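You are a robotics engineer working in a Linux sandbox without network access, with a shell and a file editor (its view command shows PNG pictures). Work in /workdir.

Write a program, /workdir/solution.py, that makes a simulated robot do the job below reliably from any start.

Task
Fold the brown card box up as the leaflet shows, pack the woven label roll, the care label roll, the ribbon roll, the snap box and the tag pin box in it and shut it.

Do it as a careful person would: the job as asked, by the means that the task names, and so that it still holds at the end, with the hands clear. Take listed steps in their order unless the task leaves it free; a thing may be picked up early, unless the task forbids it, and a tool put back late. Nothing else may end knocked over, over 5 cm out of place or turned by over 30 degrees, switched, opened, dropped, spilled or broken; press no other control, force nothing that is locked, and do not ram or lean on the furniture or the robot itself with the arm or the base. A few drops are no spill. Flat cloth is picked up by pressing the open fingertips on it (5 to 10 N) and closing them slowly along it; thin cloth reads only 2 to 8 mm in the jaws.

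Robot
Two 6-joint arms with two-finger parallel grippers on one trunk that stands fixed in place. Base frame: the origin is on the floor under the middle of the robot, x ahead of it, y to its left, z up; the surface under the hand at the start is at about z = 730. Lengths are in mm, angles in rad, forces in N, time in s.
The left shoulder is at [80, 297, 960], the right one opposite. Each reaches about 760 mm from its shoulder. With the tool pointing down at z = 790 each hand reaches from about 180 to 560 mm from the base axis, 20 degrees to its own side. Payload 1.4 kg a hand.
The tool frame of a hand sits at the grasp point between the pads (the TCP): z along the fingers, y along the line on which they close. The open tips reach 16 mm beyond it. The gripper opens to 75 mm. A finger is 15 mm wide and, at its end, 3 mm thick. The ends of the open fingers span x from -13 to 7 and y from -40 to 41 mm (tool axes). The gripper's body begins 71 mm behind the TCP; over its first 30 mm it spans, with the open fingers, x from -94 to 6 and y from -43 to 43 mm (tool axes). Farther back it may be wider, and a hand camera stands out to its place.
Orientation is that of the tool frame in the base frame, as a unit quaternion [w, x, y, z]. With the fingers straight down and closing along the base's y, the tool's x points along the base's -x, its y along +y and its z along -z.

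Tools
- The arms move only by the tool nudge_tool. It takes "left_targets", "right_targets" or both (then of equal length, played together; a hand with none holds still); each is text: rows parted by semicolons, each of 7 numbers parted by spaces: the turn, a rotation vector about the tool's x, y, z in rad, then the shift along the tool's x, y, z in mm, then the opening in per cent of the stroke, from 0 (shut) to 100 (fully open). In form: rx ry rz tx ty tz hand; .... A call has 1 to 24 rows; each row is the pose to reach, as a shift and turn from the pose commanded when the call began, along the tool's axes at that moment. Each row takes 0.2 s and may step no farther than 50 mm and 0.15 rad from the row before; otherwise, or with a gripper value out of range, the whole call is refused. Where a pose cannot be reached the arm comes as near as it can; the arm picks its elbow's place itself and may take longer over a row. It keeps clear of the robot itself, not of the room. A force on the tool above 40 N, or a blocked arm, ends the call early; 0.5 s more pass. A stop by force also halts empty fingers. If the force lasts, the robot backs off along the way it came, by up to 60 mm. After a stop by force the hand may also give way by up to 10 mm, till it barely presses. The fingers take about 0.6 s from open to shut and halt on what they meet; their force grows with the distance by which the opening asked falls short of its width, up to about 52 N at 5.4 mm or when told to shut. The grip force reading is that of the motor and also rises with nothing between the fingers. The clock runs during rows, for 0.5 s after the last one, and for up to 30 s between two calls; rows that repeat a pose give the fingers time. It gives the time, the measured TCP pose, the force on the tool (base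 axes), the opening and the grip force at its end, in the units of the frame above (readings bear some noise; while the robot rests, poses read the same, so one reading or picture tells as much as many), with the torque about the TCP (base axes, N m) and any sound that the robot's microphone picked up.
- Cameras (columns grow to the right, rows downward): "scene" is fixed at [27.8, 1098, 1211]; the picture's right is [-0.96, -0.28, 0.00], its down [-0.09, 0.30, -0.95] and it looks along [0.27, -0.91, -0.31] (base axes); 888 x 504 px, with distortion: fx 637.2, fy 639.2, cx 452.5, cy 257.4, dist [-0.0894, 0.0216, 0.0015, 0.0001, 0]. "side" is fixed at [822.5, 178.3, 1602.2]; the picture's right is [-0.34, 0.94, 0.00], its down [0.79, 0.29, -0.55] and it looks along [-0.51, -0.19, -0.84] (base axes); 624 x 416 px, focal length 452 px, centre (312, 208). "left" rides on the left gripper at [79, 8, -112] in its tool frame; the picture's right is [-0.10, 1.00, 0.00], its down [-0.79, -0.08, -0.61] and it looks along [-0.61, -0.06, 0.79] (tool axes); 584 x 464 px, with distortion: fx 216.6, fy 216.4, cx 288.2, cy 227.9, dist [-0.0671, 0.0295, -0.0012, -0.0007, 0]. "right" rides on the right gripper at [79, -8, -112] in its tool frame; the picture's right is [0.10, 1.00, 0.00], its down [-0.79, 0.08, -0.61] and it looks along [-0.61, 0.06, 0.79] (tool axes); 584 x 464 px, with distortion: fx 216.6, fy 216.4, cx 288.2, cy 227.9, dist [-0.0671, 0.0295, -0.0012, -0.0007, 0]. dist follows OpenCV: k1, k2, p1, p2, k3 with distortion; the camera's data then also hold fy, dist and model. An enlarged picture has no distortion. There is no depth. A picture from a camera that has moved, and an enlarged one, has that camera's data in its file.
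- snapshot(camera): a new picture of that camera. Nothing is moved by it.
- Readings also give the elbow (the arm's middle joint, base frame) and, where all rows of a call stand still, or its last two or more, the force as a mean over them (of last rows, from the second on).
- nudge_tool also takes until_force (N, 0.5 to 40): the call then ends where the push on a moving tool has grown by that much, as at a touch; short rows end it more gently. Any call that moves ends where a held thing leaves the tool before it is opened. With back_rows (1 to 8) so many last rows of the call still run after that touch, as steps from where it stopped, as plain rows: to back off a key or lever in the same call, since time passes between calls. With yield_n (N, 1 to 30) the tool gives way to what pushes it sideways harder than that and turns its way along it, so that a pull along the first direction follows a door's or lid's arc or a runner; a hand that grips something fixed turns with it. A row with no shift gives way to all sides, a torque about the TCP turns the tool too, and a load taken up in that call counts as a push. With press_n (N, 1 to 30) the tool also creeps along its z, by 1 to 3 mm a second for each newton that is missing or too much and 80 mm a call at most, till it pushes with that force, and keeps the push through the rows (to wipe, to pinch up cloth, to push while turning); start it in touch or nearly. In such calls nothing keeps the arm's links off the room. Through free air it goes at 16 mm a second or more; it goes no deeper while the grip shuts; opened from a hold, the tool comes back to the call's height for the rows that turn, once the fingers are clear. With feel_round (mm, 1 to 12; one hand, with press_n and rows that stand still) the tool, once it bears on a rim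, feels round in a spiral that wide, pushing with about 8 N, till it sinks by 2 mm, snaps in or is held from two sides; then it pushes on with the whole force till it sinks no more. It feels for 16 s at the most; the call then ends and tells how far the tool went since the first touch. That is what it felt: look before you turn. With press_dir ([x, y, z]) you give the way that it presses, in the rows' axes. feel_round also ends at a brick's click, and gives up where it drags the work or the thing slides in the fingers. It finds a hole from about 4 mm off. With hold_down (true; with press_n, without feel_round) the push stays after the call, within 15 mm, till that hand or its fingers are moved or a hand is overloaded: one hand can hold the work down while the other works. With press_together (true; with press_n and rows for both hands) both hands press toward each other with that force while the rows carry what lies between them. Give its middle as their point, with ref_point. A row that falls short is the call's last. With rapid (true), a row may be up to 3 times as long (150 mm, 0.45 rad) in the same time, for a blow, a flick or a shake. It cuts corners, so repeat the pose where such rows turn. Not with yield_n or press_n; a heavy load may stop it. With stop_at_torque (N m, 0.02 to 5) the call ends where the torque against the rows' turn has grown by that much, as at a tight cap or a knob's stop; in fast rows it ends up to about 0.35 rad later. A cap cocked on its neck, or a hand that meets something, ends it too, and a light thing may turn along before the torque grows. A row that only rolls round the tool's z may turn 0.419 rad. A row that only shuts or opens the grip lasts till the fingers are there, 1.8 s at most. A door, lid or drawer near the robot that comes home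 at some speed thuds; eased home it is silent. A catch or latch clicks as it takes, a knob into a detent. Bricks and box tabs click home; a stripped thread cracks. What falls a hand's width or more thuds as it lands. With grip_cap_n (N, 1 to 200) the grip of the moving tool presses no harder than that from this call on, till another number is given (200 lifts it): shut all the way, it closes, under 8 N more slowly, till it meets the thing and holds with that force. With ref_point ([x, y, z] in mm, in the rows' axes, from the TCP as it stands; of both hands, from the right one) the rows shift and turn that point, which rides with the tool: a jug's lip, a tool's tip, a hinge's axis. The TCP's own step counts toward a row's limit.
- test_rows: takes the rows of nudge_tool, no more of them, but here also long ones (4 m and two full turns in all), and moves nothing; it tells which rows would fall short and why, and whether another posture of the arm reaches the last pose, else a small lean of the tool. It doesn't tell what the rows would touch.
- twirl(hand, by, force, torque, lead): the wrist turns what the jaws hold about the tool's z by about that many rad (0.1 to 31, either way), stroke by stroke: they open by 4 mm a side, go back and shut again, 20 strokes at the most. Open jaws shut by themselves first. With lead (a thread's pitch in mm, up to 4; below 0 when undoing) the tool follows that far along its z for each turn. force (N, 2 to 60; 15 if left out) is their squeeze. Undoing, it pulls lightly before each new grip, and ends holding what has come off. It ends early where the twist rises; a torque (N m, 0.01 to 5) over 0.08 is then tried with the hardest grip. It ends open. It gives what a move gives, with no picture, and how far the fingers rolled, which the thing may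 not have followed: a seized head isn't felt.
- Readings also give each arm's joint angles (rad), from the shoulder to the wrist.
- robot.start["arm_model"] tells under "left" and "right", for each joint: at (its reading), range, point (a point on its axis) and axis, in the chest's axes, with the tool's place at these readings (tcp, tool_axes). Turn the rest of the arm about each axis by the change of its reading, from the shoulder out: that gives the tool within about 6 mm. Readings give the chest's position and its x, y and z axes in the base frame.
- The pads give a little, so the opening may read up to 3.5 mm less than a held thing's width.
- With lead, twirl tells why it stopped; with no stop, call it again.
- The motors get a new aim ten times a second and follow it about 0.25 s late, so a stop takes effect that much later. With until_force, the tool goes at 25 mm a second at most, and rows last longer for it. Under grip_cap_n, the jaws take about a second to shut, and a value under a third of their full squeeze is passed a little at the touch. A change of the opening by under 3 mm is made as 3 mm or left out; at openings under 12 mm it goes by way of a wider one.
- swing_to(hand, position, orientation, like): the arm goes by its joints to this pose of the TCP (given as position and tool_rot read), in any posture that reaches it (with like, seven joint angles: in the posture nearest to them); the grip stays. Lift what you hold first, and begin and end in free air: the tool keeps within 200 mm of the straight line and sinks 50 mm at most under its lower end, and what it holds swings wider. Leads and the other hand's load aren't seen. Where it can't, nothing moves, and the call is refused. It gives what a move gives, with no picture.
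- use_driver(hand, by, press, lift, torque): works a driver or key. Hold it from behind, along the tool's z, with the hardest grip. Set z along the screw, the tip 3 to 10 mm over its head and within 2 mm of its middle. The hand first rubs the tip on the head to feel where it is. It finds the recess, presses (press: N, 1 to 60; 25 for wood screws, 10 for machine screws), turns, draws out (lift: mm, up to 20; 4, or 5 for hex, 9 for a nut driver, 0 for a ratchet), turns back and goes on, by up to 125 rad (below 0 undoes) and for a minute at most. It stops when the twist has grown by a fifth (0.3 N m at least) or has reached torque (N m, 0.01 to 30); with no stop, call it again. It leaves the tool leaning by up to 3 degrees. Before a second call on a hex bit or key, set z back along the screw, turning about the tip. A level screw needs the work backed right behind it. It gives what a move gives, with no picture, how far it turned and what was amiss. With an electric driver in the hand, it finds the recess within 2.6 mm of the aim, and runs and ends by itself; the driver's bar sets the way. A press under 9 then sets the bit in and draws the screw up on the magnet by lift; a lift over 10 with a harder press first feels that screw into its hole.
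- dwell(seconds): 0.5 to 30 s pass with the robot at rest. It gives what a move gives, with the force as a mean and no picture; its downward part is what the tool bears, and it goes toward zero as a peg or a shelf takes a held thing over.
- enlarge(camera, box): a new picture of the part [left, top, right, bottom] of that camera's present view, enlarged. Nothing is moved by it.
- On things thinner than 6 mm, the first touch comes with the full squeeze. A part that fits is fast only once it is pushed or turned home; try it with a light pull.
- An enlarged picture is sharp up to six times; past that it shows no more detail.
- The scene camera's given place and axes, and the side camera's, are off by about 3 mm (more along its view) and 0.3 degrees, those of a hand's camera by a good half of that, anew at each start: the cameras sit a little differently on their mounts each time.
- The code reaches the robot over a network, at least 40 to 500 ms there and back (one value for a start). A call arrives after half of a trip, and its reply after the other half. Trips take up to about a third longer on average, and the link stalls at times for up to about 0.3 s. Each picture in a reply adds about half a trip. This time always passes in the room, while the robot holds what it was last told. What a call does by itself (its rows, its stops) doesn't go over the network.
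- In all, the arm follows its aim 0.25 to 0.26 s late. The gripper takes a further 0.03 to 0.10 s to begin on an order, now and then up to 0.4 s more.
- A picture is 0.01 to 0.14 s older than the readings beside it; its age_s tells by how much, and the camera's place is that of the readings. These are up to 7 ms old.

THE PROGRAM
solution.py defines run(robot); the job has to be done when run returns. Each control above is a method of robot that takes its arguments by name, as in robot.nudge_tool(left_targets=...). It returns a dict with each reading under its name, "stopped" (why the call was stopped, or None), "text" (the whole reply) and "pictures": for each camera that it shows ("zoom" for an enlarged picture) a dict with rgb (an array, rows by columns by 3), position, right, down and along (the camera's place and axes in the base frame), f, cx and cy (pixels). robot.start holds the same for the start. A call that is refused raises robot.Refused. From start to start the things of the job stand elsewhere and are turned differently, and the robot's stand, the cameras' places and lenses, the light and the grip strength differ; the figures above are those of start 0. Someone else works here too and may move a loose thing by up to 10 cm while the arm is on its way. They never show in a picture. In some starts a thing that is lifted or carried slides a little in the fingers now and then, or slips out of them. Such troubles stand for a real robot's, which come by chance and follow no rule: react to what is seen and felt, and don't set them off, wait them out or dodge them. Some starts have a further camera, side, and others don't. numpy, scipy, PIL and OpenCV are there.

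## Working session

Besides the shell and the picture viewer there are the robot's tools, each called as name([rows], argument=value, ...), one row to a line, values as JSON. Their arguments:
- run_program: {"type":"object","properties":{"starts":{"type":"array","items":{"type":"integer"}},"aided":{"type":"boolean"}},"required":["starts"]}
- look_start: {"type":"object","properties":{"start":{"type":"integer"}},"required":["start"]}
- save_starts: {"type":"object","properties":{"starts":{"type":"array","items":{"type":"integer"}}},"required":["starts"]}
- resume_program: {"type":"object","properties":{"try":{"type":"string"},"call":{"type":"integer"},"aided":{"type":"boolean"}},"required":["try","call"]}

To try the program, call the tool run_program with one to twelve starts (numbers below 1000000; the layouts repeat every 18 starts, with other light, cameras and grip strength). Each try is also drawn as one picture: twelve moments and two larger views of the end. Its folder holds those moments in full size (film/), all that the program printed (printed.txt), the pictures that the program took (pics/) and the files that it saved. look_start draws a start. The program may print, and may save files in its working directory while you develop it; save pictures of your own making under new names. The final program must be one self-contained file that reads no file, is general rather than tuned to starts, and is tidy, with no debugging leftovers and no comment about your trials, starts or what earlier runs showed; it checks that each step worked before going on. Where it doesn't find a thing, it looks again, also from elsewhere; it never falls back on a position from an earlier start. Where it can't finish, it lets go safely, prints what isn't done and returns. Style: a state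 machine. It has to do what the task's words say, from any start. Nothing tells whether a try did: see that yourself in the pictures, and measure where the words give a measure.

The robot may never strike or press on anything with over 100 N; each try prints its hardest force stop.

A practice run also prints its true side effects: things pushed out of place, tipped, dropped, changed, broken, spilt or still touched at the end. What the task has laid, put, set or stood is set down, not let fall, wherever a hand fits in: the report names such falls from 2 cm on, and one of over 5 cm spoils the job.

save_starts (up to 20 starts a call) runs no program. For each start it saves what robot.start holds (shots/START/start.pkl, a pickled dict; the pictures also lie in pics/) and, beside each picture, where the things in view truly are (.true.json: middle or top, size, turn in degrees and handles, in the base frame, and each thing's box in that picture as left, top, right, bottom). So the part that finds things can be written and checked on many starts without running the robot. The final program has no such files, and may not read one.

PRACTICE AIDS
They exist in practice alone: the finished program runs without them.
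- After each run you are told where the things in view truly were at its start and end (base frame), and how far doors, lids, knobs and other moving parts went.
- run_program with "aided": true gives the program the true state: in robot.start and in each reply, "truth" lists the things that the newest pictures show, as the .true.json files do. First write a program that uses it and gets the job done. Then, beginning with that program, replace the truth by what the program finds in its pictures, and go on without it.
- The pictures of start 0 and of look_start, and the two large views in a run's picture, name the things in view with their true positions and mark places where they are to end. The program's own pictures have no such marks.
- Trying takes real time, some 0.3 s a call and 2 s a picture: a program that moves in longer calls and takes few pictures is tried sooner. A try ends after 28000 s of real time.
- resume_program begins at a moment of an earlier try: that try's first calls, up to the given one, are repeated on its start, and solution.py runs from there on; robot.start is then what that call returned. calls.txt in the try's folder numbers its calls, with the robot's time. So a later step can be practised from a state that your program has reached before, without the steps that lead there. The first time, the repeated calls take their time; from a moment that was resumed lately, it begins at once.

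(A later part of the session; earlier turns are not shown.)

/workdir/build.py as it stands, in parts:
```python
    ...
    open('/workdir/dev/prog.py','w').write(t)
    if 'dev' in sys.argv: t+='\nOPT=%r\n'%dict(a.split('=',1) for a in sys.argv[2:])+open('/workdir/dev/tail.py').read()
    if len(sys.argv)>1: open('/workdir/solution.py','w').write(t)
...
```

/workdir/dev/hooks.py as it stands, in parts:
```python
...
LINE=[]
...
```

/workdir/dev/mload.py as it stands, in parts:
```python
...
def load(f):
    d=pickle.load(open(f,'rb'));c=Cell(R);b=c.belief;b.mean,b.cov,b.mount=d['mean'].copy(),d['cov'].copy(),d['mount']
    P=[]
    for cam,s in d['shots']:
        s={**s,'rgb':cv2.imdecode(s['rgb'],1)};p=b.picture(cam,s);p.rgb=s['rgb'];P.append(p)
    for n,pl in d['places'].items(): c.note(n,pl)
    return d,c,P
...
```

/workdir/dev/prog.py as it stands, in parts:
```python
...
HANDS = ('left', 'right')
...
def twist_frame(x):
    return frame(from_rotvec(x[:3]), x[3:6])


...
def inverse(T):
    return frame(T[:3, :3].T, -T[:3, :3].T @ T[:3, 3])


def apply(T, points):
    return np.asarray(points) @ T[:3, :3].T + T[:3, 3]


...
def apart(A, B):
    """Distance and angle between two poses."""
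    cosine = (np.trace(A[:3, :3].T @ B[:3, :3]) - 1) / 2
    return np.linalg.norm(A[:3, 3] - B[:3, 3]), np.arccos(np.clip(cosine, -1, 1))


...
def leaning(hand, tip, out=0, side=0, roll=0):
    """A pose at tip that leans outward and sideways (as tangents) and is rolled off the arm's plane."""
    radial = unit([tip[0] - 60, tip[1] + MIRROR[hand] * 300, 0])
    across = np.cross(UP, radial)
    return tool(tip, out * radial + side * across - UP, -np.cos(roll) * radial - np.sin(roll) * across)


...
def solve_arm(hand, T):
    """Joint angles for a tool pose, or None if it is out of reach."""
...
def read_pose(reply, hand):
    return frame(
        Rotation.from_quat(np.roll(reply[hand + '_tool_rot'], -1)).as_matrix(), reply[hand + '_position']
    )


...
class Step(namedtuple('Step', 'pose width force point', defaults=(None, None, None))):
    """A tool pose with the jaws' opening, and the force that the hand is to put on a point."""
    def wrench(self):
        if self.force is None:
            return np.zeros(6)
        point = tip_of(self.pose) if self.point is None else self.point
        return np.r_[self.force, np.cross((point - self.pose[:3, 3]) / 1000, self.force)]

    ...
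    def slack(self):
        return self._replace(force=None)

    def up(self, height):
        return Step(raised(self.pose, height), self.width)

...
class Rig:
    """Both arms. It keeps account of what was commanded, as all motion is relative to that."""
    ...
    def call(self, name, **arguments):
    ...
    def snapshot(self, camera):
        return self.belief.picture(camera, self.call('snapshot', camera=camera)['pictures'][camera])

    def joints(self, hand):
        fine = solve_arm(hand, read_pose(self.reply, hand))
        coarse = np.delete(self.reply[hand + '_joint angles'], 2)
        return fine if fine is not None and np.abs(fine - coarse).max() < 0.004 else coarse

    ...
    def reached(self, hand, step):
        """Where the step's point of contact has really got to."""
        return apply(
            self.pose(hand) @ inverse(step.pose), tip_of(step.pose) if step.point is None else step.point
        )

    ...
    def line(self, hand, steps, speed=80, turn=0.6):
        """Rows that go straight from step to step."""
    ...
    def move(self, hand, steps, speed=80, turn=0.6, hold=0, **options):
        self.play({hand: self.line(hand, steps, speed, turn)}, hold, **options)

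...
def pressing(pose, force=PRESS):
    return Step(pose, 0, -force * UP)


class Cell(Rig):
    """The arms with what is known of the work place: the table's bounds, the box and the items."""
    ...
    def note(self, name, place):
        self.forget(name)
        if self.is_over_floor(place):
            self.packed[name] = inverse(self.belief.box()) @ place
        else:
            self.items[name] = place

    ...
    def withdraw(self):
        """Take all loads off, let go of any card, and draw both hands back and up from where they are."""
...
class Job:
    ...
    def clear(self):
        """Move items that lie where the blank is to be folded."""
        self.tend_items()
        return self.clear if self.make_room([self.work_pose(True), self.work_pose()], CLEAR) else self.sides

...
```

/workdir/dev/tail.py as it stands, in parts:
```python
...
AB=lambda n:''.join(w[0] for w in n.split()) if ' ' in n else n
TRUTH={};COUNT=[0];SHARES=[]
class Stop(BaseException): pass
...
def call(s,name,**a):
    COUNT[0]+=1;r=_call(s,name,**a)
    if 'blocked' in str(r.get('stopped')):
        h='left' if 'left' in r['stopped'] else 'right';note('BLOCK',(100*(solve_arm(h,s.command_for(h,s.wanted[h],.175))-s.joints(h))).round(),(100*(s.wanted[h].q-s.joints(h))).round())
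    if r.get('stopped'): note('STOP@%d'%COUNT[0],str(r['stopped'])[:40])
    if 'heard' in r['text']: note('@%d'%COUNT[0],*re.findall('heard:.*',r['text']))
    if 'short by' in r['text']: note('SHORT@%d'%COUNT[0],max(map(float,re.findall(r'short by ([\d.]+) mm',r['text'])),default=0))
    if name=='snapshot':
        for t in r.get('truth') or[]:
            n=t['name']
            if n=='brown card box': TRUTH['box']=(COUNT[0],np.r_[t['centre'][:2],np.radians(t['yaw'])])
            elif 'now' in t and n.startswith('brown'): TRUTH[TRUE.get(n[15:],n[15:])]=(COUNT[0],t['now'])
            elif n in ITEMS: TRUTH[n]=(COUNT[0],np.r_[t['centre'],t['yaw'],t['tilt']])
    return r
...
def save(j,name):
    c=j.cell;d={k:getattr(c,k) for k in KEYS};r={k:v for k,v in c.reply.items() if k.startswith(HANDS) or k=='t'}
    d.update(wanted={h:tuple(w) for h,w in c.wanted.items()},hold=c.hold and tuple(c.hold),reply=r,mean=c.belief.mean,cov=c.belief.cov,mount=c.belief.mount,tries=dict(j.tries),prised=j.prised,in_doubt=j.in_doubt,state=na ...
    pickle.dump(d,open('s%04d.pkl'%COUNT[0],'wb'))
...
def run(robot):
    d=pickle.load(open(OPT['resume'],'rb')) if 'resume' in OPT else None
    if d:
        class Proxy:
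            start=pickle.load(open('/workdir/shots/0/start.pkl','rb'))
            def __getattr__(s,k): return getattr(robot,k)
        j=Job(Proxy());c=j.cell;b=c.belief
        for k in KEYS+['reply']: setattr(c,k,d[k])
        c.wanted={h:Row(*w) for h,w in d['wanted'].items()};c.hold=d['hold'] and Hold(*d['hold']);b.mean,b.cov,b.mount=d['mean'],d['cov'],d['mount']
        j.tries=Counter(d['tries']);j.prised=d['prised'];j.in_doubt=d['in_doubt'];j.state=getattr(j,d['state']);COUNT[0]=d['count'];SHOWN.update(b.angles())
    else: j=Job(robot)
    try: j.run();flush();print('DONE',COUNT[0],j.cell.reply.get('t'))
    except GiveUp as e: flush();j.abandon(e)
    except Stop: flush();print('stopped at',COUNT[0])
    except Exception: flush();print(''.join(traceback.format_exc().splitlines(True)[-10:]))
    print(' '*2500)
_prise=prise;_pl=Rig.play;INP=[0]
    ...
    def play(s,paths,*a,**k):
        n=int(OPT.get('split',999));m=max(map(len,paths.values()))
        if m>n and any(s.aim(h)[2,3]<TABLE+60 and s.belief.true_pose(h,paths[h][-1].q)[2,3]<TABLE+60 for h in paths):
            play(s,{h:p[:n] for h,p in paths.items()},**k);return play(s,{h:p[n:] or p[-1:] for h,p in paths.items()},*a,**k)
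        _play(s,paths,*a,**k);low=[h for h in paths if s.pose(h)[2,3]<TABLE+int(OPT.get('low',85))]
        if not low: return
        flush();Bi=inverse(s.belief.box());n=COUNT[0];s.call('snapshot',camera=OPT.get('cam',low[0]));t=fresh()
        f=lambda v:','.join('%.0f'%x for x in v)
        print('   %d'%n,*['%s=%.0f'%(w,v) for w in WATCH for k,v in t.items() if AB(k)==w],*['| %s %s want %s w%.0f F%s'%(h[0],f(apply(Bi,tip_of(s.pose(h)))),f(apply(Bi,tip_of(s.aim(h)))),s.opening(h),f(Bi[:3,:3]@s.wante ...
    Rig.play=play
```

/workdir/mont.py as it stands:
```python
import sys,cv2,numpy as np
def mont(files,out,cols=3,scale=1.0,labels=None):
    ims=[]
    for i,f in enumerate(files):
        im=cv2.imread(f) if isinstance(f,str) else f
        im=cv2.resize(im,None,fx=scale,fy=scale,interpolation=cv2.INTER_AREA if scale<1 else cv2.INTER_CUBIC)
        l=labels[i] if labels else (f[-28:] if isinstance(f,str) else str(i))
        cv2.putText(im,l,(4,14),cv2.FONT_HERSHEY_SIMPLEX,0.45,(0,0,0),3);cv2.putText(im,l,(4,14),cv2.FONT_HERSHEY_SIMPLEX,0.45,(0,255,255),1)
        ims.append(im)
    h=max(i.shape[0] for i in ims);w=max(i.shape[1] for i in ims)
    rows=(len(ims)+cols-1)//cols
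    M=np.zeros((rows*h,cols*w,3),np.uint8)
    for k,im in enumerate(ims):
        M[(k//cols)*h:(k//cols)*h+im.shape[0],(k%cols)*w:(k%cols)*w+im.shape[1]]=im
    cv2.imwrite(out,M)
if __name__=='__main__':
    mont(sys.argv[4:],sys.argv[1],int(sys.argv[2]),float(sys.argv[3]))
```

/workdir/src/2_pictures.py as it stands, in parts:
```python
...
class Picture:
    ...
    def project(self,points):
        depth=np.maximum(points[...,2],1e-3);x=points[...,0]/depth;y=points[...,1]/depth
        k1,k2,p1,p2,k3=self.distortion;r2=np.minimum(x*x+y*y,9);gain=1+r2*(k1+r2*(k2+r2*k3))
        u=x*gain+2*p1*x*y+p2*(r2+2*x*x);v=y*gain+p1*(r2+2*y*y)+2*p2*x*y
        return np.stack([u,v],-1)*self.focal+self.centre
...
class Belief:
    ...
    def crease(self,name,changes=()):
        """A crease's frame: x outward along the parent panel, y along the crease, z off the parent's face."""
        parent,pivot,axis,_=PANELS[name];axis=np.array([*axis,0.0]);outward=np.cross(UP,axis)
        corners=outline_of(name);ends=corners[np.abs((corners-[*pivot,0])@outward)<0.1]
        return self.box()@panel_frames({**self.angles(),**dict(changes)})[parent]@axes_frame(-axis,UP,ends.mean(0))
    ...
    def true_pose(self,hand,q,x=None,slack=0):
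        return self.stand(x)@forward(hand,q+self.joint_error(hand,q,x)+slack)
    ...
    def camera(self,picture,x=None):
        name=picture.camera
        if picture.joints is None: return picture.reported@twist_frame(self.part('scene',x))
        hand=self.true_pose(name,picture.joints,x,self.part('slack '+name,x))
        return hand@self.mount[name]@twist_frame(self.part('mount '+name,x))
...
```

```bash
cd /workdir
python3 - <<'E'
s=open('dev/tail.py').read()
s=s.replace("""    if r.get('stopped'): note(""","""    if name=='nudge_tool':
        for h in HANDS:
            if h+'_targets' in a and np.abs(s.wanted[h].wrench).max()>8:
                v=np.array(a[h+'_targets'].split(';')[-1].split(),float);T=s.commanded[h]@twist_frame(v);q=solve_arm(h,T)
                if q is not None: OFFS.append(np.r_[COUNT[0],'blocked' in str(r.get('stopped')) and h in r['stopped'],q-s.joints(h),apart(T,read_pose(r,h)),r[h+'_contact_force'],s.wanted[h].wrench[:3]])
    if r.get('stopped'): note(""")
s=s.replace("TRUTH={};","OFFS=[];TRUTH={};").replace("    print(' '*2500)","    np.save('offs.npy',np.array(OFFS));print(' '*2500)")
s=s.replace("w%.0f F%s'%","w%.0f F%s m%s'%").replace("f(Bi[:3,:3]@s.wanted[h].wrench[:3]))","f(Bi[:3,:3]@s.wanted[h].wrench[:3]),f(Bi[:3,:3]@s.reply[h+'_contact_force']))")
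open('dev/tail.py','w').write(s)
E
python3 build.py dev resume=/workdir/runs/072_start15/s0088.pkl calls=89 trace=rs low=60 split=1 hands=2 cam=side; sed -n 88,95p runs/072_start15/calls.txt
```

```text
3201 lines; long: [1040, 1167, 2537]
88 129.3 s nudge_tool
89 131.8 s swing_to
90 135.9 s nudge_tool
91 136.8 s nudge_tool
92 137.0 s snapshot
93 139.2 s nudge_tool
94 140.2 s nudge_tool
95 143.1 s nudge_tool
```

resume_program(try="072_start15", call=88, aided=true)

```text
start 15: the program ran to its end; ended at 182 s after 63 calls; force stops 0; side effects: none; picture: runs/073_start15/film.png
truly, at the start (base frame, mm): brown card box middle [483.0, 127.0, 731.0], turned 164.0 degrees; woven label roll middle [568.0, -239.0, 739.0], turned 81.0 degrees; brown card box inside top [482.0, 126.0, 733.0], turned 164.0 degrees; care label roll middle [622.0, -61.0, 740.0], turned 75.0 degrees; ribbon roll middle [673.0, 123.0, 738.0], turned 0.0 degrees; snap box middle [687.0, 231.0, 740.0], turned 176.0 degrees; tag pin box middle [679.0, 311.0, 740.0], turned 26.0 degrees; brown card box right lid wing middle [329.0, -11.0, 731.0], turned to 0.0 degrees (shut 90.0, open 0.0); brown card box lid flap middle [412.0, -115.0, 731.0], turned to 0.0 degrees (shut 90.0, open 0.0); brown card box right front ear middle [394.0, 249.0, 731.0], turned to -0.0 degrees (shut 90.0, open 0.0); brown card box lid middle [434.0, -39.0, 731.0], turned to -0.0 degrees (shut 90.0, open 0.0); brown card box right side middle [368.0, 161.0, 731.0], turned to 0.0 degrees (shut 90.0, open 0.0); brown card box right back ear middle [344.0, 75.0, 731.0], turned to 0.0 degrees (shut 90.0, open 0.0); brown card box back wall middle [458.0, 42.0, 731.0], turned to -0.0 degrees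 (shut 90.0, open 0.0); brown card box front wall middle [508.0, 213.0, 731.0], turned to -0.0 degrees (shut 90.0, open 0.0); brown card box left lid wing middle [538.0, -72.0, 731.0], turned to 0.0 degrees (shut 90.0, open 0.0)
truly, at the end (base frame, mm): brown card box middle [480.0, 38.0, 732.0], turned -178.0 degrees; woven label roll middle [417.0, -314.0, 739.0], turned 172.0 degrees; brown card box inside top [480.0, 37.0, 733.0], turned -178.0 degrees; care label roll middle [512.0, -314.0, 740.0], turned 45.0 degrees; ribbon roll middle [673.0, 123.0, 738.0], turned 0.0 degrees; snap box middle [687.0, 231.0, 740.0], turned 176.0 degrees; tag pin box middle [679.0, 311.0, 740.0], turned 26.0 degrees; brown card box inner wall middle [475.0, 179.0, 732.0], turned to 0.2 degrees (shut 90.0, open 0.0); brown card box wall top middle [476.0, 153.0, 732.0], turned to -0.1 degrees (shut 90.0, open 0.0); brown card box right back ear middle [365.0, -55.0, 733.0], turned to 0.2 degrees (shut 90.0, open 0.0); brown card box right front ear middle [358.0, 126.0, 733.0], turned to 0.0 degrees (shut 90.0, open 0.0); brown card box front wall middle [477.0, 128.0, 732.0], turned to 0.2 degrees (shut 90.0, open 0.0); brown card box back wall middle [484.0, -51.0, 732.0], turned to 0.0 degrees (shut 90.0, open 0.0); brown card box right lid wing middle [378.0, -142.0, 732.0], turned to 0.4 degrees (shut 90.0, open 0.0); brown card box lid middle [487.0, -135.0, 732.0], turned to -0.0 degrees (shut 90.0, open 0.0); brown card box right side middle [361.0, 34.0, 733.0], turned to 3.0 degrees (shut 90.0, open 0.0)
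truly, parts that move: brown card box right lid wing turns from 90 (shut) to 0 (open) degrees: 0 at the start, 0 to 0.4 on the way, 0.4 at the end; brown card box lid flap turns from 90 (shut) to 0 (open) degrees: 0 at the start, 0 to 0.3 on the way, 0.3 at the end; brown card box right front ear turns from 90 (shut) to 0 (open) degrees: -0 at the start, -0 to 0.1 on the way, 0 at the end; brown card box lid turns from 90 (shut) to 0 (open) degrees: -0 at the start, -0.1 to -0 on the way, -0 at the end; brown card box right side turns from 90 (shut) to 0 (open) degrees: 0 at the start, 0 to 17.9 on the way, 3 at the end; brown card box right back ear turns from 90 (shut) to 0 (open) degrees: 0 at the start, 0 to 0.2 on the way, 0.2 at the end; brown card box back wall turns from 90 (shut) to 0 (open) degrees: -0 at the start, -0 to 0.2 on the way, 0 at the end; brown card box front wall turns from 90 (shut) to 0 (open) degrees: -0 at the start, -0.1 to 0.2 on the way, 0.2 at the end
```

```bash
cd /workdir && cat runs/073_start15/printed.txt | cut -c1-150 | head -32
```

```text
[88]
> bend right side 170 R s25 (25,-0.3,1) L s25 ([544 95 746 z 0.2 -0.5],8) gap35
   93 rs=3 | r 118,28,4 want 113,26,4 w75 F0,0,-5 m-1,0,10 | l -66,-54,2 want -69,-50,2 w0 F0,0,-22 m2,-1,24
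   95 rs=3 | r 113,30,4 want 108,26,5 w75 F-3,-0,-3 m7,3,5 | l -62,-53,1 want -69,-50,2 w0 F2,-0,-22 m1,-3,25
   97 rs=2 | r 98,33,5 want 104,26,5 w75 F-7,-0,-1 m10,3,1 | l -61,-53,1 want -69,-50,2 w0 F5,-0,-22 m-2,-1,24
   99 rs=2 | r 98,32,5 want 104,26,5 w75 F-7,-0,-1 m9,3,2 | l -61,-53,1 want -69,-50,2 w0 F5,-0,-22 m-2,-1,25
   101 rs=3 | r 90,28,15 want 103,26,10 w75 F-7,-0,2 m2,1,-3 | l -61,-53,1 want -69,-50,2 w0 F5,-0,-22 m-0,-2,25
   103 rs=3 | r 54,14,42 want 102,26,14 w75 F-6,-0,2 m-1,-1,-1 | l -61,-53,1 want -69,-50,2 w0 F5,-0,-22 m-4,-1,25
   105 rs=3 | r 53,14,43 want 101,26,18 w75 F-6,0,2 m-0,-0,-3 | l -61,-53,1 want -69,-50,2 w0 F4,-0,-22 m-2,-1,25
   107 rs=3 | l -62,-53,1 want -69,-50,2 w0 F4,-0,-22 m1,-1,26
   109 rs=3 | l -62,-53,1 want -69,-50,2 w0 F4,-0,-22 m-1,0,25
   111 rs=3 | l -62,-53,0 want -69,-50,2 w0 F4,-0,-22 m1,-3,25
   113 rs=3 | l -62,-53,1 want -69,-50,2 w0 F4,0,-22 m-1,-1,25
   115 rs=3 | l -62,-53,1 want -69,-50,2 w0 F3,0,-22 m-3,-2,24
   117 rs=3 | l -64,-53,2 want -69,-50,2 w0 F2,0,-22 m1,-1,24
   119 rs=3 | l -65,-52,3 want -69,-50,2 w0 F1,0,-22 m2,-1,24
   121 rs=3 | r 43,24,43 want 47,26,42 w75 F-0,-0,0 m3,4,0 | l -64,-53,2 want -69,-50,2 w0 F0,0,-22 m0,-3,23
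   123 rs=3 | r 41,27,41 want 44,26,41 w75 F-0,0,0 m4,4,-1 | l -64,-53,2 want -69,-50,2 w0 F0,-0,-22 m-0,-0,24
   125 rs=3 | r 38,26,38 want 41,26,39 w75 F-0,-0,-0 m5,2,0 | l -64,-53,2 want -69,-50,2 w0 F0,0,-22 m-0,-2,24
   127 rs=3 | r 36,30,35 want 39,26,38 w75 F-2,-0,-2 m3,3,1 | l -64,-53,1 want -69,-50,2 w0 F1,0,-22 m1,-2,24
   129 rs=3 | r 32,32,31 want 38,26,37 w75 F-3,-0,-3 m4,3,0 | l -63,-53,1 want -69,-50,2 w0 F2,0,-22 m1,-1,24
   131 rs=3 | r 24,34,28 want 36,26,36 w75 F-4,-0,-5 m2,1,1 | l -62,-53,1 want -69,-50,2 w0 F3,0,-22 m0,-1,25
   133 rs=3 | r 16,36,25 want 35,26,35 w75 F-5,-0,-6 m4,2,2 | l -62,-53,1 want -69,-50,2 w0 F4,0,-22 m-0,-2,24
   135 rs=3 | r 15,38,20 want 33,26,33 w75 F-5,-0,-8 m4,3,1 | l -62,-53,1 want -69,-50,2 w0 F4,-0,-22 m-3,-2,24
   137 rs=3 | r 16,40,15 want 32,26,32 w75 F-5,0,-9 m3,2,1 | l -62,-53,1 want -69,-50,2 w0 F4,-0,-22 m-3,-1,25
   139 rs=3 | r 16,43,9 want 30,26,30 w75 F-5,0,-11 m2,2,0 | l -62,-53,1 want -69,-50,2 w0 F4,-0,-22 m1,-1,26
BLOCK [ 1. 16. 11. 15. 15. -5.] [ 1.  0.  1. -1.  3. -0.] STOP@141 stopped in row 1 (left hand): the arm wa
sides: stopped: stopped in row 1 (left hand): the arm was blocked (hand on something outside); the commanded pose is now the measured one
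> withdraw
   142 rs=3 | l -69,-50,7 want -68,-51,6 w0 F0,0,0 m-1,0,3 | r 16,43,9 want 16,43,8 w75 F0,0,0 m3,1,3
  @151  1.00 482,33,182 [ 2.2 -5.1 -0.5] rs=2/3 rfe=1/0 rbe=2/0
[151]
```

```bash
cd /workdir && cat > dev/x_zoom.py <<'E'
# zoom on the worker's point of contact after each low row
ZN=[0]
def zoom(s,cam,point,half=22):
    p=s.snapshot(cam);c=s.belief.camera(p);loc=apply(inverse(c),point);px=p.project(loc[None])[0];r=half*(216 if cam in HANDS else 637)/loc[2]
    z=s.call('enlarge',camera=cam,box=[int(px[0]-r),int(px[1]-r*.75),int(px[0]+r),int(px[1]+r*.75)])['pictures']['zoom']['rgb']
    cv2.imwrite('z%02d_%s.png'%(ZN[0],cam),cv2.resize(np.ascontiguousarray(z[...,::-1]),(320,240),interpolation=cv2.INTER_AREA))
_br=Cell.braced
def braced(s,hand,steps,hold_down,*a,**k):
    if len(steps)!=6: raise Stop
    for st in steps[:4]:
        for row in s.line(hand,[st],15):
            T=s.belief.true_pose(hand,row.q);one=Step(T,row.width,row.wrench[:3],apply(T@inverse(st.pose),st.point))
            _br(s,hand,[one],hold_down,*a,**k);pt=s.reached(hand,st);zoom(s,hand,pt);zoom(s,'scene',pt,30)
            print(ZN[0],apply(inverse(s.belief.crease('right side')),pt),row.wrench[:3],s.reply[hand+'_contact_force'],TRUTH['right side'][1]);ZN[0]+=1
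    raise Stop
Cell.braced=braced
E
grep -n "def project\|def camera\|def view\|def true_pose\|def motor_angles" -A9 src/2_pictures.py | cut -c1-190 | head -60; python3 build.py dev resume=/workdir/runs/072_start15/s0088.pkl calls=89 extra=x_zoom.py
```

```text
7:def camera_frame(shot):
8-    u,_,v=np.linalg.svd(np.stack([shot['right'],shot['down'],shot['along']],1))
9-    return frame(u@v,shot['position'])
10-class Picture:
11-    """One picture with its lens, its reported camera pose and maps of its colours."""
12-    def __init__(self,camera,shot):
13-        self.camera=camera;self.reported=camera_frame(shot);self.joints=None
14-        self.focal=np.array([shot['f'],shot.get('fy',shot['f'])]);self.centre=np.array([shot['cx'],shot['cy']])
15-        self.distortion=shot.get('dist',[0]*5)
16-        rgb=cv2.GaussianBlur(np.float32(shot['rgb']),(0,0),0.7)+2
--
33:    def project(self,points):
34-        depth=np.maximum(points[...,2],1e-3);x=points[...,0]/depth;y=points[...,1]/depth
35-        k1,k2,p1,p2,k3=self.distortion;r2=np.minimum(x*x+y*y,9);gain=1+r2*(k1+r2*(k2+r2*k3))
36-        u=x*gain+2*p1*x*y+p2*(r2+2*x*x);v=y*gain+p1*(r2+2*y*y)+2*p2*x*y
37-        return np.stack([u,v],-1)*self.focal+self.centre
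38-    def sees(self,points,pixels):
39-        ahead=(points[...,2]>20)&(np.hypot(points[...,0],points[...,1])<2.3*points[...,2])
40-        return ahead&(pixels>3).all(-1)&(pixels<np.array(self.shape[::-1])-4).all(-1)
41-    def plan_view(self,camera,corner,shape,step,z):
42-        """Where a level grid falls in the picture (rows along y, columns along x), and what is in view."""
--
140:    def true_pose(self,hand,q,x=None,slack=0):
141-        return self.stand(x)@forward(hand,q+self.joint_error(hand,q,x)+slack)
142:    def motor_angles(self,hand,T):
143-        q=solve_arm(hand,inverse(self.stand())@T)
144-        return None if q is None else q-self.joint_error(hand,q)
145-    def picture(self,camera,shot):
146-        picture=Picture(camera,shot)
147-        if camera in HANDS:
148-            picture.joints=solve_arm(camera,picture.reported@inverse(self.mount[camera]))
149-            self.expect('slack '+camera,0,self.part('slack '+camera,self.prior))
150-        return picture
151:    def camera(self,picture,x=None):
152-        name=picture.camera
153-        if picture.joints is None: return picture.reported@twist_frame(self.part('scene',x))
154-        hand=self.true_pose(name,picture.joints,x,self.part('slack '+name,x))
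155-        return hand@self.mount[name]@twist_frame(self.part('mount '+name,x))
156:    def view(self,picture,x=None):
157-        """The box's frame as the picture's camera sees it."""
158-        roll,pitch,lift=self.part('lift',x)
159-        return inverse(self.camera(picture,x))@self.box(x)@twist_frame([roll,pitch,0,0,0,lift])
160-    def linearise(self,picture,x,panels,points,normals):
161-        """The pixels of some rim points, and how they move along their normals with the state."""
162-        view=self.view(picture,x);frames=panel_frames(self.angles(x))
163-        folded=fold_points(frames,panels,points);seen=apply(view,folded);pixels=picture.project(seen)
164-        slope=np.stack([((picture.project(seen+0.05*e)-pixels)*normals).sum(1)/0.05 for e in np.eye(3)],1)
165-        twist_slope=np.c_[np.cross(seen,slope),slope];J=np.zeros((len(panels),len(x)));name=picture.camera
3201 lines; long: [1040, 1167, 2537]
```

resume_program(try="072_start15", call=88, aided=true)

```text
start 15: the program ran to its end; ended at 157 s after 50 calls; force stops 0; side effects: trims box is still touched; trims box right side is still touched; picture: runs/074_start15/film.png
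truly, at the start (base frame, mm): brown card box middle [483.0, 127.0, 731.0], turned 164.0 degrees; woven label roll middle [568.0, -239.0, 739.0], turned 81.0 degrees; brown card box inside top [482.0, 126.0, 733.0], turned 164.0 degrees; care label roll middle [622.0, -61.0, 740.0], turned 75.0 degrees; ribbon roll middle [673.0, 123.0, 738.0], turned 0.0 degrees; snap box middle [687.0, 231.0, 740.0], turned 176.0 degrees; tag pin box middle [679.0, 311.0, 740.0], turned 26.0 degrees; brown card box right lid wing middle [329.0, -11.0, 731.0], turned to 0.0 degrees (shut 90.0, open 0.0); brown card box lid flap middle [412.0, -115.0, 731.0], turned to 0.0 degrees (shut 90.0, open 0.0); brown card box right front ear middle [394.0, 249.0, 731.0], turned to -0.0 degrees (shut 90.0, open 0.0); brown card box lid middle [434.0, -39.0, 731.0], turned to -0.0 degrees (shut 90.0, open 0.0); brown card box right side middle [368.0, 161.0, 731.0], turned to 0.0 degrees (shut 90.0, open 0.0); brown card box right back ear middle [344.0, 75.0, 731.0], turned to 0.0 degrees (shut 90.0, open 0.0); brown card box back wall middle [458.0, 42.0, 731.0], turned to -0.0 degrees (shut 90.0, open 0.0); brown card box front wall middle [508.0, 213.0, 731.0], turned to -0.0 degrees (shut 90.0, open 0.0); brown card box left lid wing middle [538.0, -72.0, 731.0], turned to 0.0 degrees (shut 90.0, open 0.0)
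truly, at the end (base frame, mm): brown card box middle [480.0, 40.0, 731.0], turned -179.0 degrees; woven label roll middle [417.0, -314.0, 739.0], turned 172.0 degrees; brown card box inside top [480.0, 38.0, 733.0], turned -179.0 degrees; care label roll middle [512.0, -314.0, 740.0], turned 45.0 degrees; ribbon roll middle [673.0, 123.0, 738.0], turned 0.0 degrees; snap box middle [687.0, 231.0, 740.0], turned 176.0 degrees; tag pin box middle [679.0, 311.0, 740.0], turned 26.0 degrees; brown card box right side middle [361.0, 38.0, 736.0], turned to 11.3 degrees (shut 90.0, open 0.0); brown card box right back ear middle [363.0, -51.0, 736.0], turned to 0.2 degrees (shut 90.0, open 0.0); brown card box left front ear middle [597.0, 134.0, 732.0], turned to 0.1 degrees (shut 90.0, open 0.0); brown card box front wall middle [478.0, 129.0, 732.0], turned to 0.2 degrees (shut 90.0, open 0.0); brown card box wall top middle [478.0, 155.0, 732.0], turned to -0.1 degrees (shut 90.0, open 0.0); brown card box left side middle [599.0, 42.0, 732.0], turned to 0.1 degrees (shut 90.0, open 0.0); brown card box inner wall middle [477.0, 181.0, 732.0], turned to 0.2 degrees (shut 90.0, open 0.0); brown card box back wall middle [481.0, -49.0, 732.0], turned to -0.0 degrees (shut 90.0, open 0.0); brown card box right front ear middle [359.0, 130.0, 736.0], turned to 0.0 degrees (shut 90.0, open 0.0)
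truly, parts that move: brown card box right lid wing turns from 90 (shut) to 0 (open) degrees: 0 at the start, 0 to 0.4 on the way, 0.4 at the end; brown card box lid flap turns from 90 (shut) to 0 (open) degrees: 0 at the start, 0 to 0 on the way, 0 at the end; brown card box right front ear turns from 90 (shut) to 0 (open) degrees: -0 at the start, -0 to 0.1 on the way, 0 at the end; brown card box lid turns from 90 (shut) to 0 (open) degrees: -0 at the start, -0 to -0 on the way, -0 at the end; brown card box right side turns from 90 (shut) to 0 (open) degrees: 0 at the start, 0 to 11.3 on the way, 11.3 at the end; brown card box right back ear turns from 90 (shut) to 0 (open) degrees: 0 at the start, 0 to 0.2 on the way, 0.2 at the end; brown card box back wall turns from 90 (shut) to 0 (open) degrees: -0 at the start, -0 to -0 on the way, -0 at the end; brown card box front wall turns from 90 (shut) to 0 (open) degrees: -0 at the start, -0 to 0.2 on the way, 0.2 at the end
```

```bash
cd /workdir && cat runs/074_start15/printed.txt | cut -c1-150 | head -14; grep -n "def joint_error" -A5 src/2_pictures.py | cut -c1-200; cd runs/074_start15; python3 /workdir/mont.py /workdir/v/m.png 4 1 z00_right.png z03_right.png z05_right.png z07_right.png z00_scene.png z03_scene.png z05_scene.png z07_scene.png
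```

```text
[88]
0 [56.5 28.8 -1.7] [ 1.7  0.  -4. ] [-4.6, -3.8, 5.7] 2.6
1 [52.3 30.1 -1.4] [ 3.5  0.  -3. ] [-5.4, -2.5, 1.2] 2.6
2 [40.8 30.1 -0.9] [ 5.2  0.  -2. ] [-8.3, -3.9, 4.0] 2.5
3 [39.9 30.4 -0.6] [ 6.9  0.  -1. ] [-9.2, -2.9, 1.9] 2.5
4 [39.7 30.4 -0.6] [ 6.9  0.  -1. ] [-9.0, -3.5, 1.0] 2.5
5 [38.6 30.2  1.8] [6.8 0.  0.3] [-5.8, -0.4, -1.9] 5.5
6 [38.1 30.2  6.2] [6.7 0.  1.6] [-6.1, -0.2, -3.3] 9.5
7 [37.8 30.4  7.4] [6.6 0.  1.6] [-5.3, 0.3, -4.1] 10.6
8 [37.6 30.7  7.9] [6.5 0.  1.6] [-5.8, -1.5, -3.9] 11.2
> bend right side 170 R s25 (25,-0.3,1) L s25 ([544 95 746 z 0.2 -0.5],8) gap35
stopped at 138
                                                                                                                                                      
137:    def joint_error(self,hand,q,x=None):
138-        T,points,axes=arm_chain(hand,q);centre=(points[4]+T[:3,3])/2
139-        return self.part('offset '+hand,x)+SAG*(np.cross(centre-points,-UP)*axes).sum(1)/300
140-    def true_pose(self,hand,q,x=None,slack=0):
141-        return self.stand(x)@forward(hand,q+self.joint_error(hand,q,x)+slack)
142-    def motor_angles(self,hand,T):
```

View /workdir/v/m.png

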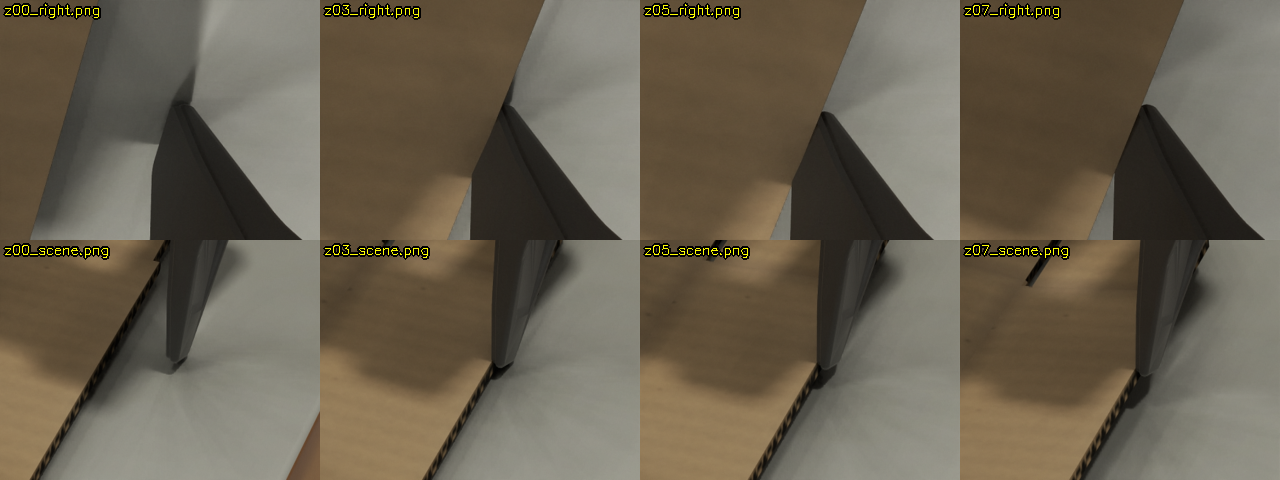

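```bash
cd /workdir && python3 - <<'E'
import numpy as np
np.set_printoptions(precision=0,suppress=True,linewidth=200)
o=np.load('runs/073_start15/offs.npy')
for r in o[-7:]: print(int(r[0]),int(r[1]),100*r[2:8],'%.0f %.2f'%tuple(r[8:10]),r[10:13],r[13:])
E
grep -h "blocked" runs/0[2-6]*/printed.txt | cut -c1-170 | sort | uniq -c | sort -rn | head -12
```

```text
135 0 [ 1. 16.  9. 12. 15. -5.] 140 0.38 [ 3.  2. 24.] [ -4.  -0. -22.]
137 0 [ 1. 16.  8. 13. 15. -5.] 140 0.38 [ 3.  1. 25.] [ -4.  -0. -22.]
137 0 [-1.  2. -1. -1.  1. -2.] 11 0.02 [-3. -2.  1.] [ 5.  0. -9.]
139 0 [ 1. 15.  9. 12. 15. -5.] 141 0.38 [-1.  1. 26.] [ -4.  -0. -22.]
139 0 [-1.  3. -2. -1.  1. -2.] 11 0.02 [-2. -2.  0.] [  5.   0. -11.]
141 1 [ 1. 16. 11. 15. 15. -5.] 154 0.43 [2. 0. 4.] [ -5.  -0. -22.]
141 0 [-2.  5. -0. -4.  4. -3.] 27 0.04 [-0. -2.  5.] [  7.   0. -16.]
      2 cover: stopped: stopped in row 11 (left hand): the arm was blocked (hand on something outside); the commanded pose is now the measured one
      1 cover: stopped: stopped in row 5 (left hand): the arm was blocked (hand on something outside); the commanded pose is now the measured one
      1    ! 38 ['stops so far: 4', 'stopped in row 6 (left hand): the arm was blocked (hand on something outside); the commanded pose is now the measured one']
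      1    ! 37 ['stops so far: 3', 'stopped in row 2 (left hand): the arm was blocked (hand on something outside); the commanded pose is now the measured one']
      1    ! 33 ['stops so far: 2', 'stopped in row 11 (left hand): the arm was blocked (hand on something outside); the commanded pose is now the measured one']
      1    ! 30 ['stops so far: 1', 'stopped in row 10 (left hand): the arm was blocked (hand on something outside); the commanded pose is now the measured one']
```

```bash
cd /workdir && cat > dev/x_block.py <<'E'
def run_x(robot):
    c=Cell(robot);h='right';cf=Rig.command_for
    Rig.command_for=lambda s,hand,row,most:cf(s,hand,row,0.5)
    for tip,out,loads in(([330,-400,730],0,[(0,8,-20),(0,11,-20),(0,13,-20),(0,15,-22),(9,0,-20),(11,0,-20),(13,0,-20),(-5,0,-20),(-7,0,-20),(-9,0,-20),(-11,0,-20)]),([500,-400,730],0,[(0,0,-22),(0,0,-25),(-3,0,-22),(-5,0,-22),(0,11,-22)])):
        P=pressing(leaning(h,tip,out),2);c.move(h,[P.up(60)])
        for f in loads:
            try:
                c.move(h,[P.slack(),P._replace(force=np.array([0,0,f[2]*1.]))],hold=1);c.move(h,[P._replace(force=np.array(f,float))],hold=1)
                r=OFFS[-1];bad=''
                c.move(h,[P._replace(force=np.array([0,0,f[2]*1.])),P,P.up(20)])
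            except Trouble as t: r=OFFS[-1];bad=str(t)[28:70];c.withdraw()
            LINE.clear();print(f,(100*r[2:8]).round(),'%.0f %.2f'%tuple(r[8:10]),bad)
        c.move(h,[P.up(100)])
E
echo "
if 'run_x' in globals(): run=run_x" >> dev/tail.py; python3 build.py dev extra=x_block.py
```

```text
3203 lines; long: [1040, 1167, 2537]
```

run_program(starts=[1], aided=true)

```text
start 1: the program crashed; ended at 102 s after 57 calls; force stops 0; side effects: none; picture: runs/075_start1/film.png
truly, at the start (base frame, mm): brown card box middle [360.0, 204.0, 731.0], turned 172.0 degrees; woven label roll middle [483.0, -118.0, 739.0], turned -84.0 degrees; brown card box inside top [359.0, 202.0, 733.0], turned 172.0 degrees; care label roll middle [565.0, -11.0, 740.0], turned 88.0 degrees; ribbon roll middle [514.0, 71.0, 738.0], turned -3.0 degrees; snap box middle [567.0, 251.0, 740.0], turned -143.0 degrees; tag pin box middle [640.0, 373.0, 740.0], turned 1.0 degrees; brown card box lid flap middle [323.0, -46.0, 731.0], turned to 0.0 degrees (shut 90.0, open 0.0); brown card box right lid wing middle [226.0, 46.0, 731.0], turned to 0.0 degrees (shut 90.0, open 0.0); brown card box lid middle [334.0, 32.0, 731.0], turned to -0.0 degrees (shut 90.0, open 0.0); brown card box right front ear middle [255.0, 312.0, 731.0], turned to -0.0 degrees (shut 90.0, open 0.0); brown card box right side middle [242.0, 221.0, 731.0], turned to 0.0 degrees (shut 90.0, open 0.0); brown card box front wall middle [373.0, 292.0, 731.0], turned to -0.0 degrees (shut 90.0, open 0.0); brown card box wall top middle [377.0, 318.0, 731.0], turned to -0.0 degrees (shut 90.0, open 0.0); brown card box inner wall middle [380.0, 343.0, 731.0], turned to 0.0 degrees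 (shut 90.0, open 0.0); brown card box right back ear middle [229.0, 133.0, 731.0], turned to 0.0 degrees (shut 90.0, open 0.0)
truly, at the end (base frame, mm): brown card box middle [360.0, 204.0, 731.0], turned 172.0 degrees; woven label roll middle [483.0, -118.0, 739.0], turned -84.0 degrees; brown card box inside top [359.0, 202.0, 733.0], turned 172.0 degrees; care label roll middle [565.0, -11.0, 740.0], turned 88.0 degrees; ribbon roll middle [514.0, 71.0, 738.0], turned -3.0 degrees; snap box middle [567.0, 251.0, 740.0], turned -143.0 degrees; tag pin box middle [640.0, 373.0, 740.0], turned 1.0 degrees; brown card box right front ear middle [255.0, 312.0, 731.0], turned to -0.0 degrees (shut 90.0, open 0.0); brown card box right side middle [242.0, 221.0, 731.0], turned to 0.0 degrees (shut 90.0, open 0.0); brown card box front wall middle [373.0, 292.0, 731.0], turned to -0.0 degrees (shut 90.0, open 0.0); brown card box wall top middle [377.0, 318.0, 731.0], turned to -0.0 degrees (shut 90.0, open 0.0); brown card box inner wall middle [380.0, 343.0, 731.0], turned to 0.0 degrees (shut 90.0, open 0.0); brown card box right back ear middle [229.0, 133.0, 731.0], turned to 0.0 degrees (shut 90.0, open 0.0); brown card box back wall middle [347.0, 115.0, 731.0], turned to -0.0 degrees (shut 90.0, open 0.0); brown card box left front ear middle [491.0, 277.0, 731.0], turned to -0.0 degrees (shut 90.0, open 0.0); brown card box left side middle [478.0, 186.0, 731.0], turned to 0.0 degrees (shut 90.0, open 0.0)
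truly, parts that move: brown card box lid flap turns from 90 (shut) to 0 (open) degrees: 0 at the start, 0 to 0 on the way, 0 at the end; brown card box right lid wing turns from 90 (shut) to 0 (open) degrees: 0 at the start, 0 to 0 on the way, 0 at the end; brown card box lid turns from 90 (shut) to 0 (open) degrees: -0 at the start, -0 to -0 on the way, -0 at the end; brown card box right front ear turns from 90 (shut) to 0 (open) degrees: -0 at the start, -0 to -0 on the way, -0 at the end; brown card box right side turns from 90 (shut) to 0 (open) degrees: 0 at the start, 0 to 0 on the way, 0 at the end; brown card box front wall turns from 90 (shut) to 0 (open) degrees: -0 at the start, -0 to -0 on the way, -0 at the end; brown card box wall top turns from 90 (shut) to 0 (open) degrees: -0 at the start, -0 to -0 on the way, -0 at the end; brown card box inner wall turns from 90 (shut) to 0 (open) degrees: 0 at the start, 0 to 0 on the way, 0 at the end
2.  -2.] 171 0.05 right hand): the arm was blocked; the comm
BLOCK [ -7.  39.  21. -59.  -2.  -2.] [ -6.  32.  18. -48.  -1.  -0.] STOP@23 stopped in row 9 (right hand): the arm w
(9, 0, -20) [ -7.  39.  21. -59.  -2.  -2.] 165 0.06 ight hand): the arm was blocked; the comma
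BLOCK [ -7.  43.  30. -72.  -2.  -2.] [ -6.  35.  26. -61.  -1.  -0.] STOP@28 stopped in row 6 (right hand): the arm w
(11, 0, -20) [ -7.  43.  30. -72.  -2.  -2.] 196 0.05 ight hand): the arm was blocked; the comma
BLOCK [ -7.  41.  24. -63.  -2.  -2.] [ -6.  33.  21. -52.  -0.  -0.] STOP@33 stopped in row 10 (right hand): the arm 
(13, 0, -20) [ -7.  41.  24. -63.  -2.  -2.] 176 0.06 right hand): the arm was blocked; the comm
BLOCK [ -7.  43.  27. -68.  -2.  -2.] [ -6.  35.  24. -57.  -1.  -0.] STOP@38 stopped in row 7 (right hand): the arm w
(-5, 0, -20) [ -7.  43.  27. -68.  -2.  -2.] 189 0.06 ight hand): the arm was blocked; the comma
BLOCK [ -7.  45.  34. -78.  -2.  -2.] [ -6.  37.  31. -67.  -1.  -0.] STOP@43 stopped in row 7 (right hand): the arm w
(-7, 0, -20) [ -7.  45.  34. -78.  -2.  -2.] 213 0.05 ight hand): the arm was blocked; the comma
BLOCK [ -6.  38.  19. -56.  -2.  -2.] [ -6.  31.  15. -45.  -1.  -0.] STOP@47 stopped in row 6 (right hand): the arm w
(-9, 0, -20) [ -6.  38.  19. -56.  -2.  -2.] 156 0.05 ight hand): the arm was blocked; the comma
BLOCK [ -7.  38.  20. -57.  -2.  -2.] [ -6.  31.  17. -46.  -0.  -0.] STOP@52 stopped in row 8 (right hand): the arm w
(-11, 0, -20) [ -7.  38.  20. -57.  -2.  -2.] 160 0.06 ight hand): the arm was blocked; the comma
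Traceback (most recent call last):
  File "<string>", line 13, in run_x
  File "solution.py", line 1142, in move
    self.play({hand: self.line(hand, steps, speed, turn)}, hold, **options)
    ~~~~~~~~~^^^^^^^^^^^^^^^^^^^^^^^^^^^^^^^^^^^^^^^^^^^^^^^^^^^^^^^^^^^^^^
  File "solution.py", line 3185, in play_
    _pl(s,paths,*a,**k)
    ~~~^^^^^^^^^^^^^^^^
  File "solution.py", line 1121, in play
    self.send(targets, **options)
    ~~~~~~~~~^^^^^^^^^^^^^^^^^^^^
  File "solution.py", line 1068, in send
    raise Trouble(f"stopped: {reply['stopped']}")
<run_path>.Trouble: stopped: stopped in row 8 (right hand): the arm was blocked (forearm on something outside); the commanded pose is now the measured one
```

```bash
cd /workdir && grep -v '^$' runs/075_start1/printed.txt | cut -c1-150 | head -24
```

```text
BLOCK [ -7.  24.   7. -31.  -0.  -2.] [ -6.  16.   4. -20.   0.  -0.] STOP@3 stopped in row 3 (right hand): the arm w
(0, 8, -20) [ -7.  24.   7. -31.  -0.  -2.] 88 0.05 ight hand): the arm was blocked; the comma
BLOCK [ -7.  32.  15. -46.   0.  -1.] [ -6.  24.  12. -35.  -1.  -0.] STOP@8 stopped in row 6 (right hand): the arm w
(0, 11, -20) [ -7.  32.  15. -46.   0.  -1.] 130 0.06 ight hand): the arm was blocked; the comma
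BLOCK [ -7.  42.  31. -74.  -2.  -2.] [ -6.  34.  27. -63.  -1.  -1.] STOP@13 stopped in row 4 (right hand): the arm w
(0, 13, -20) [ -7.  42.  31. -74.  -2.  -2.] 197 0.06 ight hand): the arm was blocked; the comma
BLOCK [ -7.  40.  23. -62.  -2.  -2.] [ -6.  32.  19. -50.  -0.  -0.] STOP@18 stopped in row 10 (right hand): the arm 
(0, 15, -22) [ -7.  40.  23. -62.  -2.  -2.] 171 0.05 right hand): the arm was blocked; the comm
BLOCK [ -7.  39.  21. -59.  -2.  -2.] [ -6.  32.  18. -48.  -1.  -0.] STOP@23 stopped in row 9 (right hand): the arm w
(9, 0, -20) [ -7.  39.  21. -59.  -2.  -2.] 165 0.06 ight hand): the arm was blocked; the comma
BLOCK [ -7.  43.  30. -72.  -2.  -2.] [ -6.  35.  26. -61.  -1.  -0.] STOP@28 stopped in row 6 (right hand): the arm w
(11, 0, -20) [ -7.  43.  30. -72.  -2.  -2.] 196 0.05 ight hand): the arm was blocked; the comma
BLOCK [ -7.  41.  24. -63.  -2.  -2.] [ -6.  33.  21. -52.  -0.  -0.] STOP@33 stopped in row 10 (right hand): the arm 
(13, 0, -20) [ -7.  41.  24. -63.  -2.  -2.] 176 0.06 right hand): the arm was blocked; the comm
BLOCK [ -7.  43.  27. -68.  -2.  -2.] [ -6.  35.  24. -57.  -1.  -0.] STOP@38 stopped in row 7 (right hand): the arm w
(-5, 0, -20) [ -7.  43.  27. -68.  -2.  -2.] 189 0.06 ight hand): the arm was blocked; the comma
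BLOCK [ -7.  45.  34. -78.  -2.  -2.] [ -6.  37.  31. -67.  -1.  -0.] STOP@43 stopped in row 7 (right hand): the arm w
(-7, 0, -20) [ -7.  45.  34. -78.  -2.  -2.] 213 0.05 ight hand): the arm was blocked; the comma
BLOCK [ -6.  38.  19. -56.  -2.  -2.] [ -6.  31.  15. -45.  -1.  -0.] STOP@47 stopped in row 6 (right hand): the arm w
(-9, 0, -20) [ -6.  38.  19. -56.  -2.  -2.] 156 0.05 ight hand): the arm was blocked; the comma
BLOCK [ -7.  38.  20. -57.  -2.  -2.] [ -6.  31.  17. -46.  -0.  -0.] STOP@52 stopped in row 8 (right hand): the arm w
(-11, 0, -20) [ -7.  38.  20. -57.  -2.  -2.] 160 0.06 ight hand): the arm was blocked; the comma
Traceback (most recent call last):
```

```bash
cd /workdir && ls runs/075_start1/film | head -3; python3 mont.py v/m.png 2 0.7 $(ls runs/075_start1/film/* | sed -n '2p;6p')
```

```text
00_0s.png
01_13s.png
02_18s.png
```

View /workdir/v/m.png

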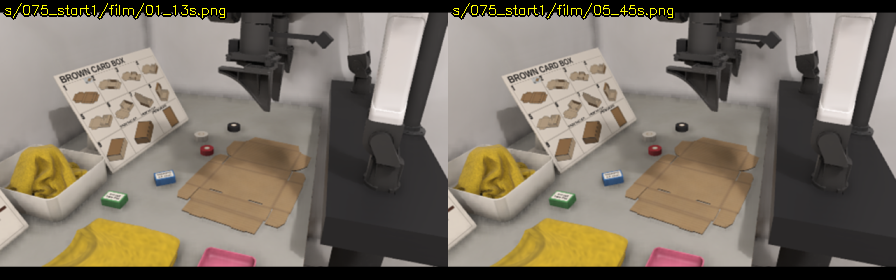

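```bash
cd /workdir && sed -i 's/,-400,730/,-250,730/g; s/c.move(h,\[P.up(60)\])/c.travel({h:P.up(60)})/' dev/x_block.py && python3 build.py dev extra=x_block.py
```

```text
3203 lines; long: [1040, 1167, 2537]
```

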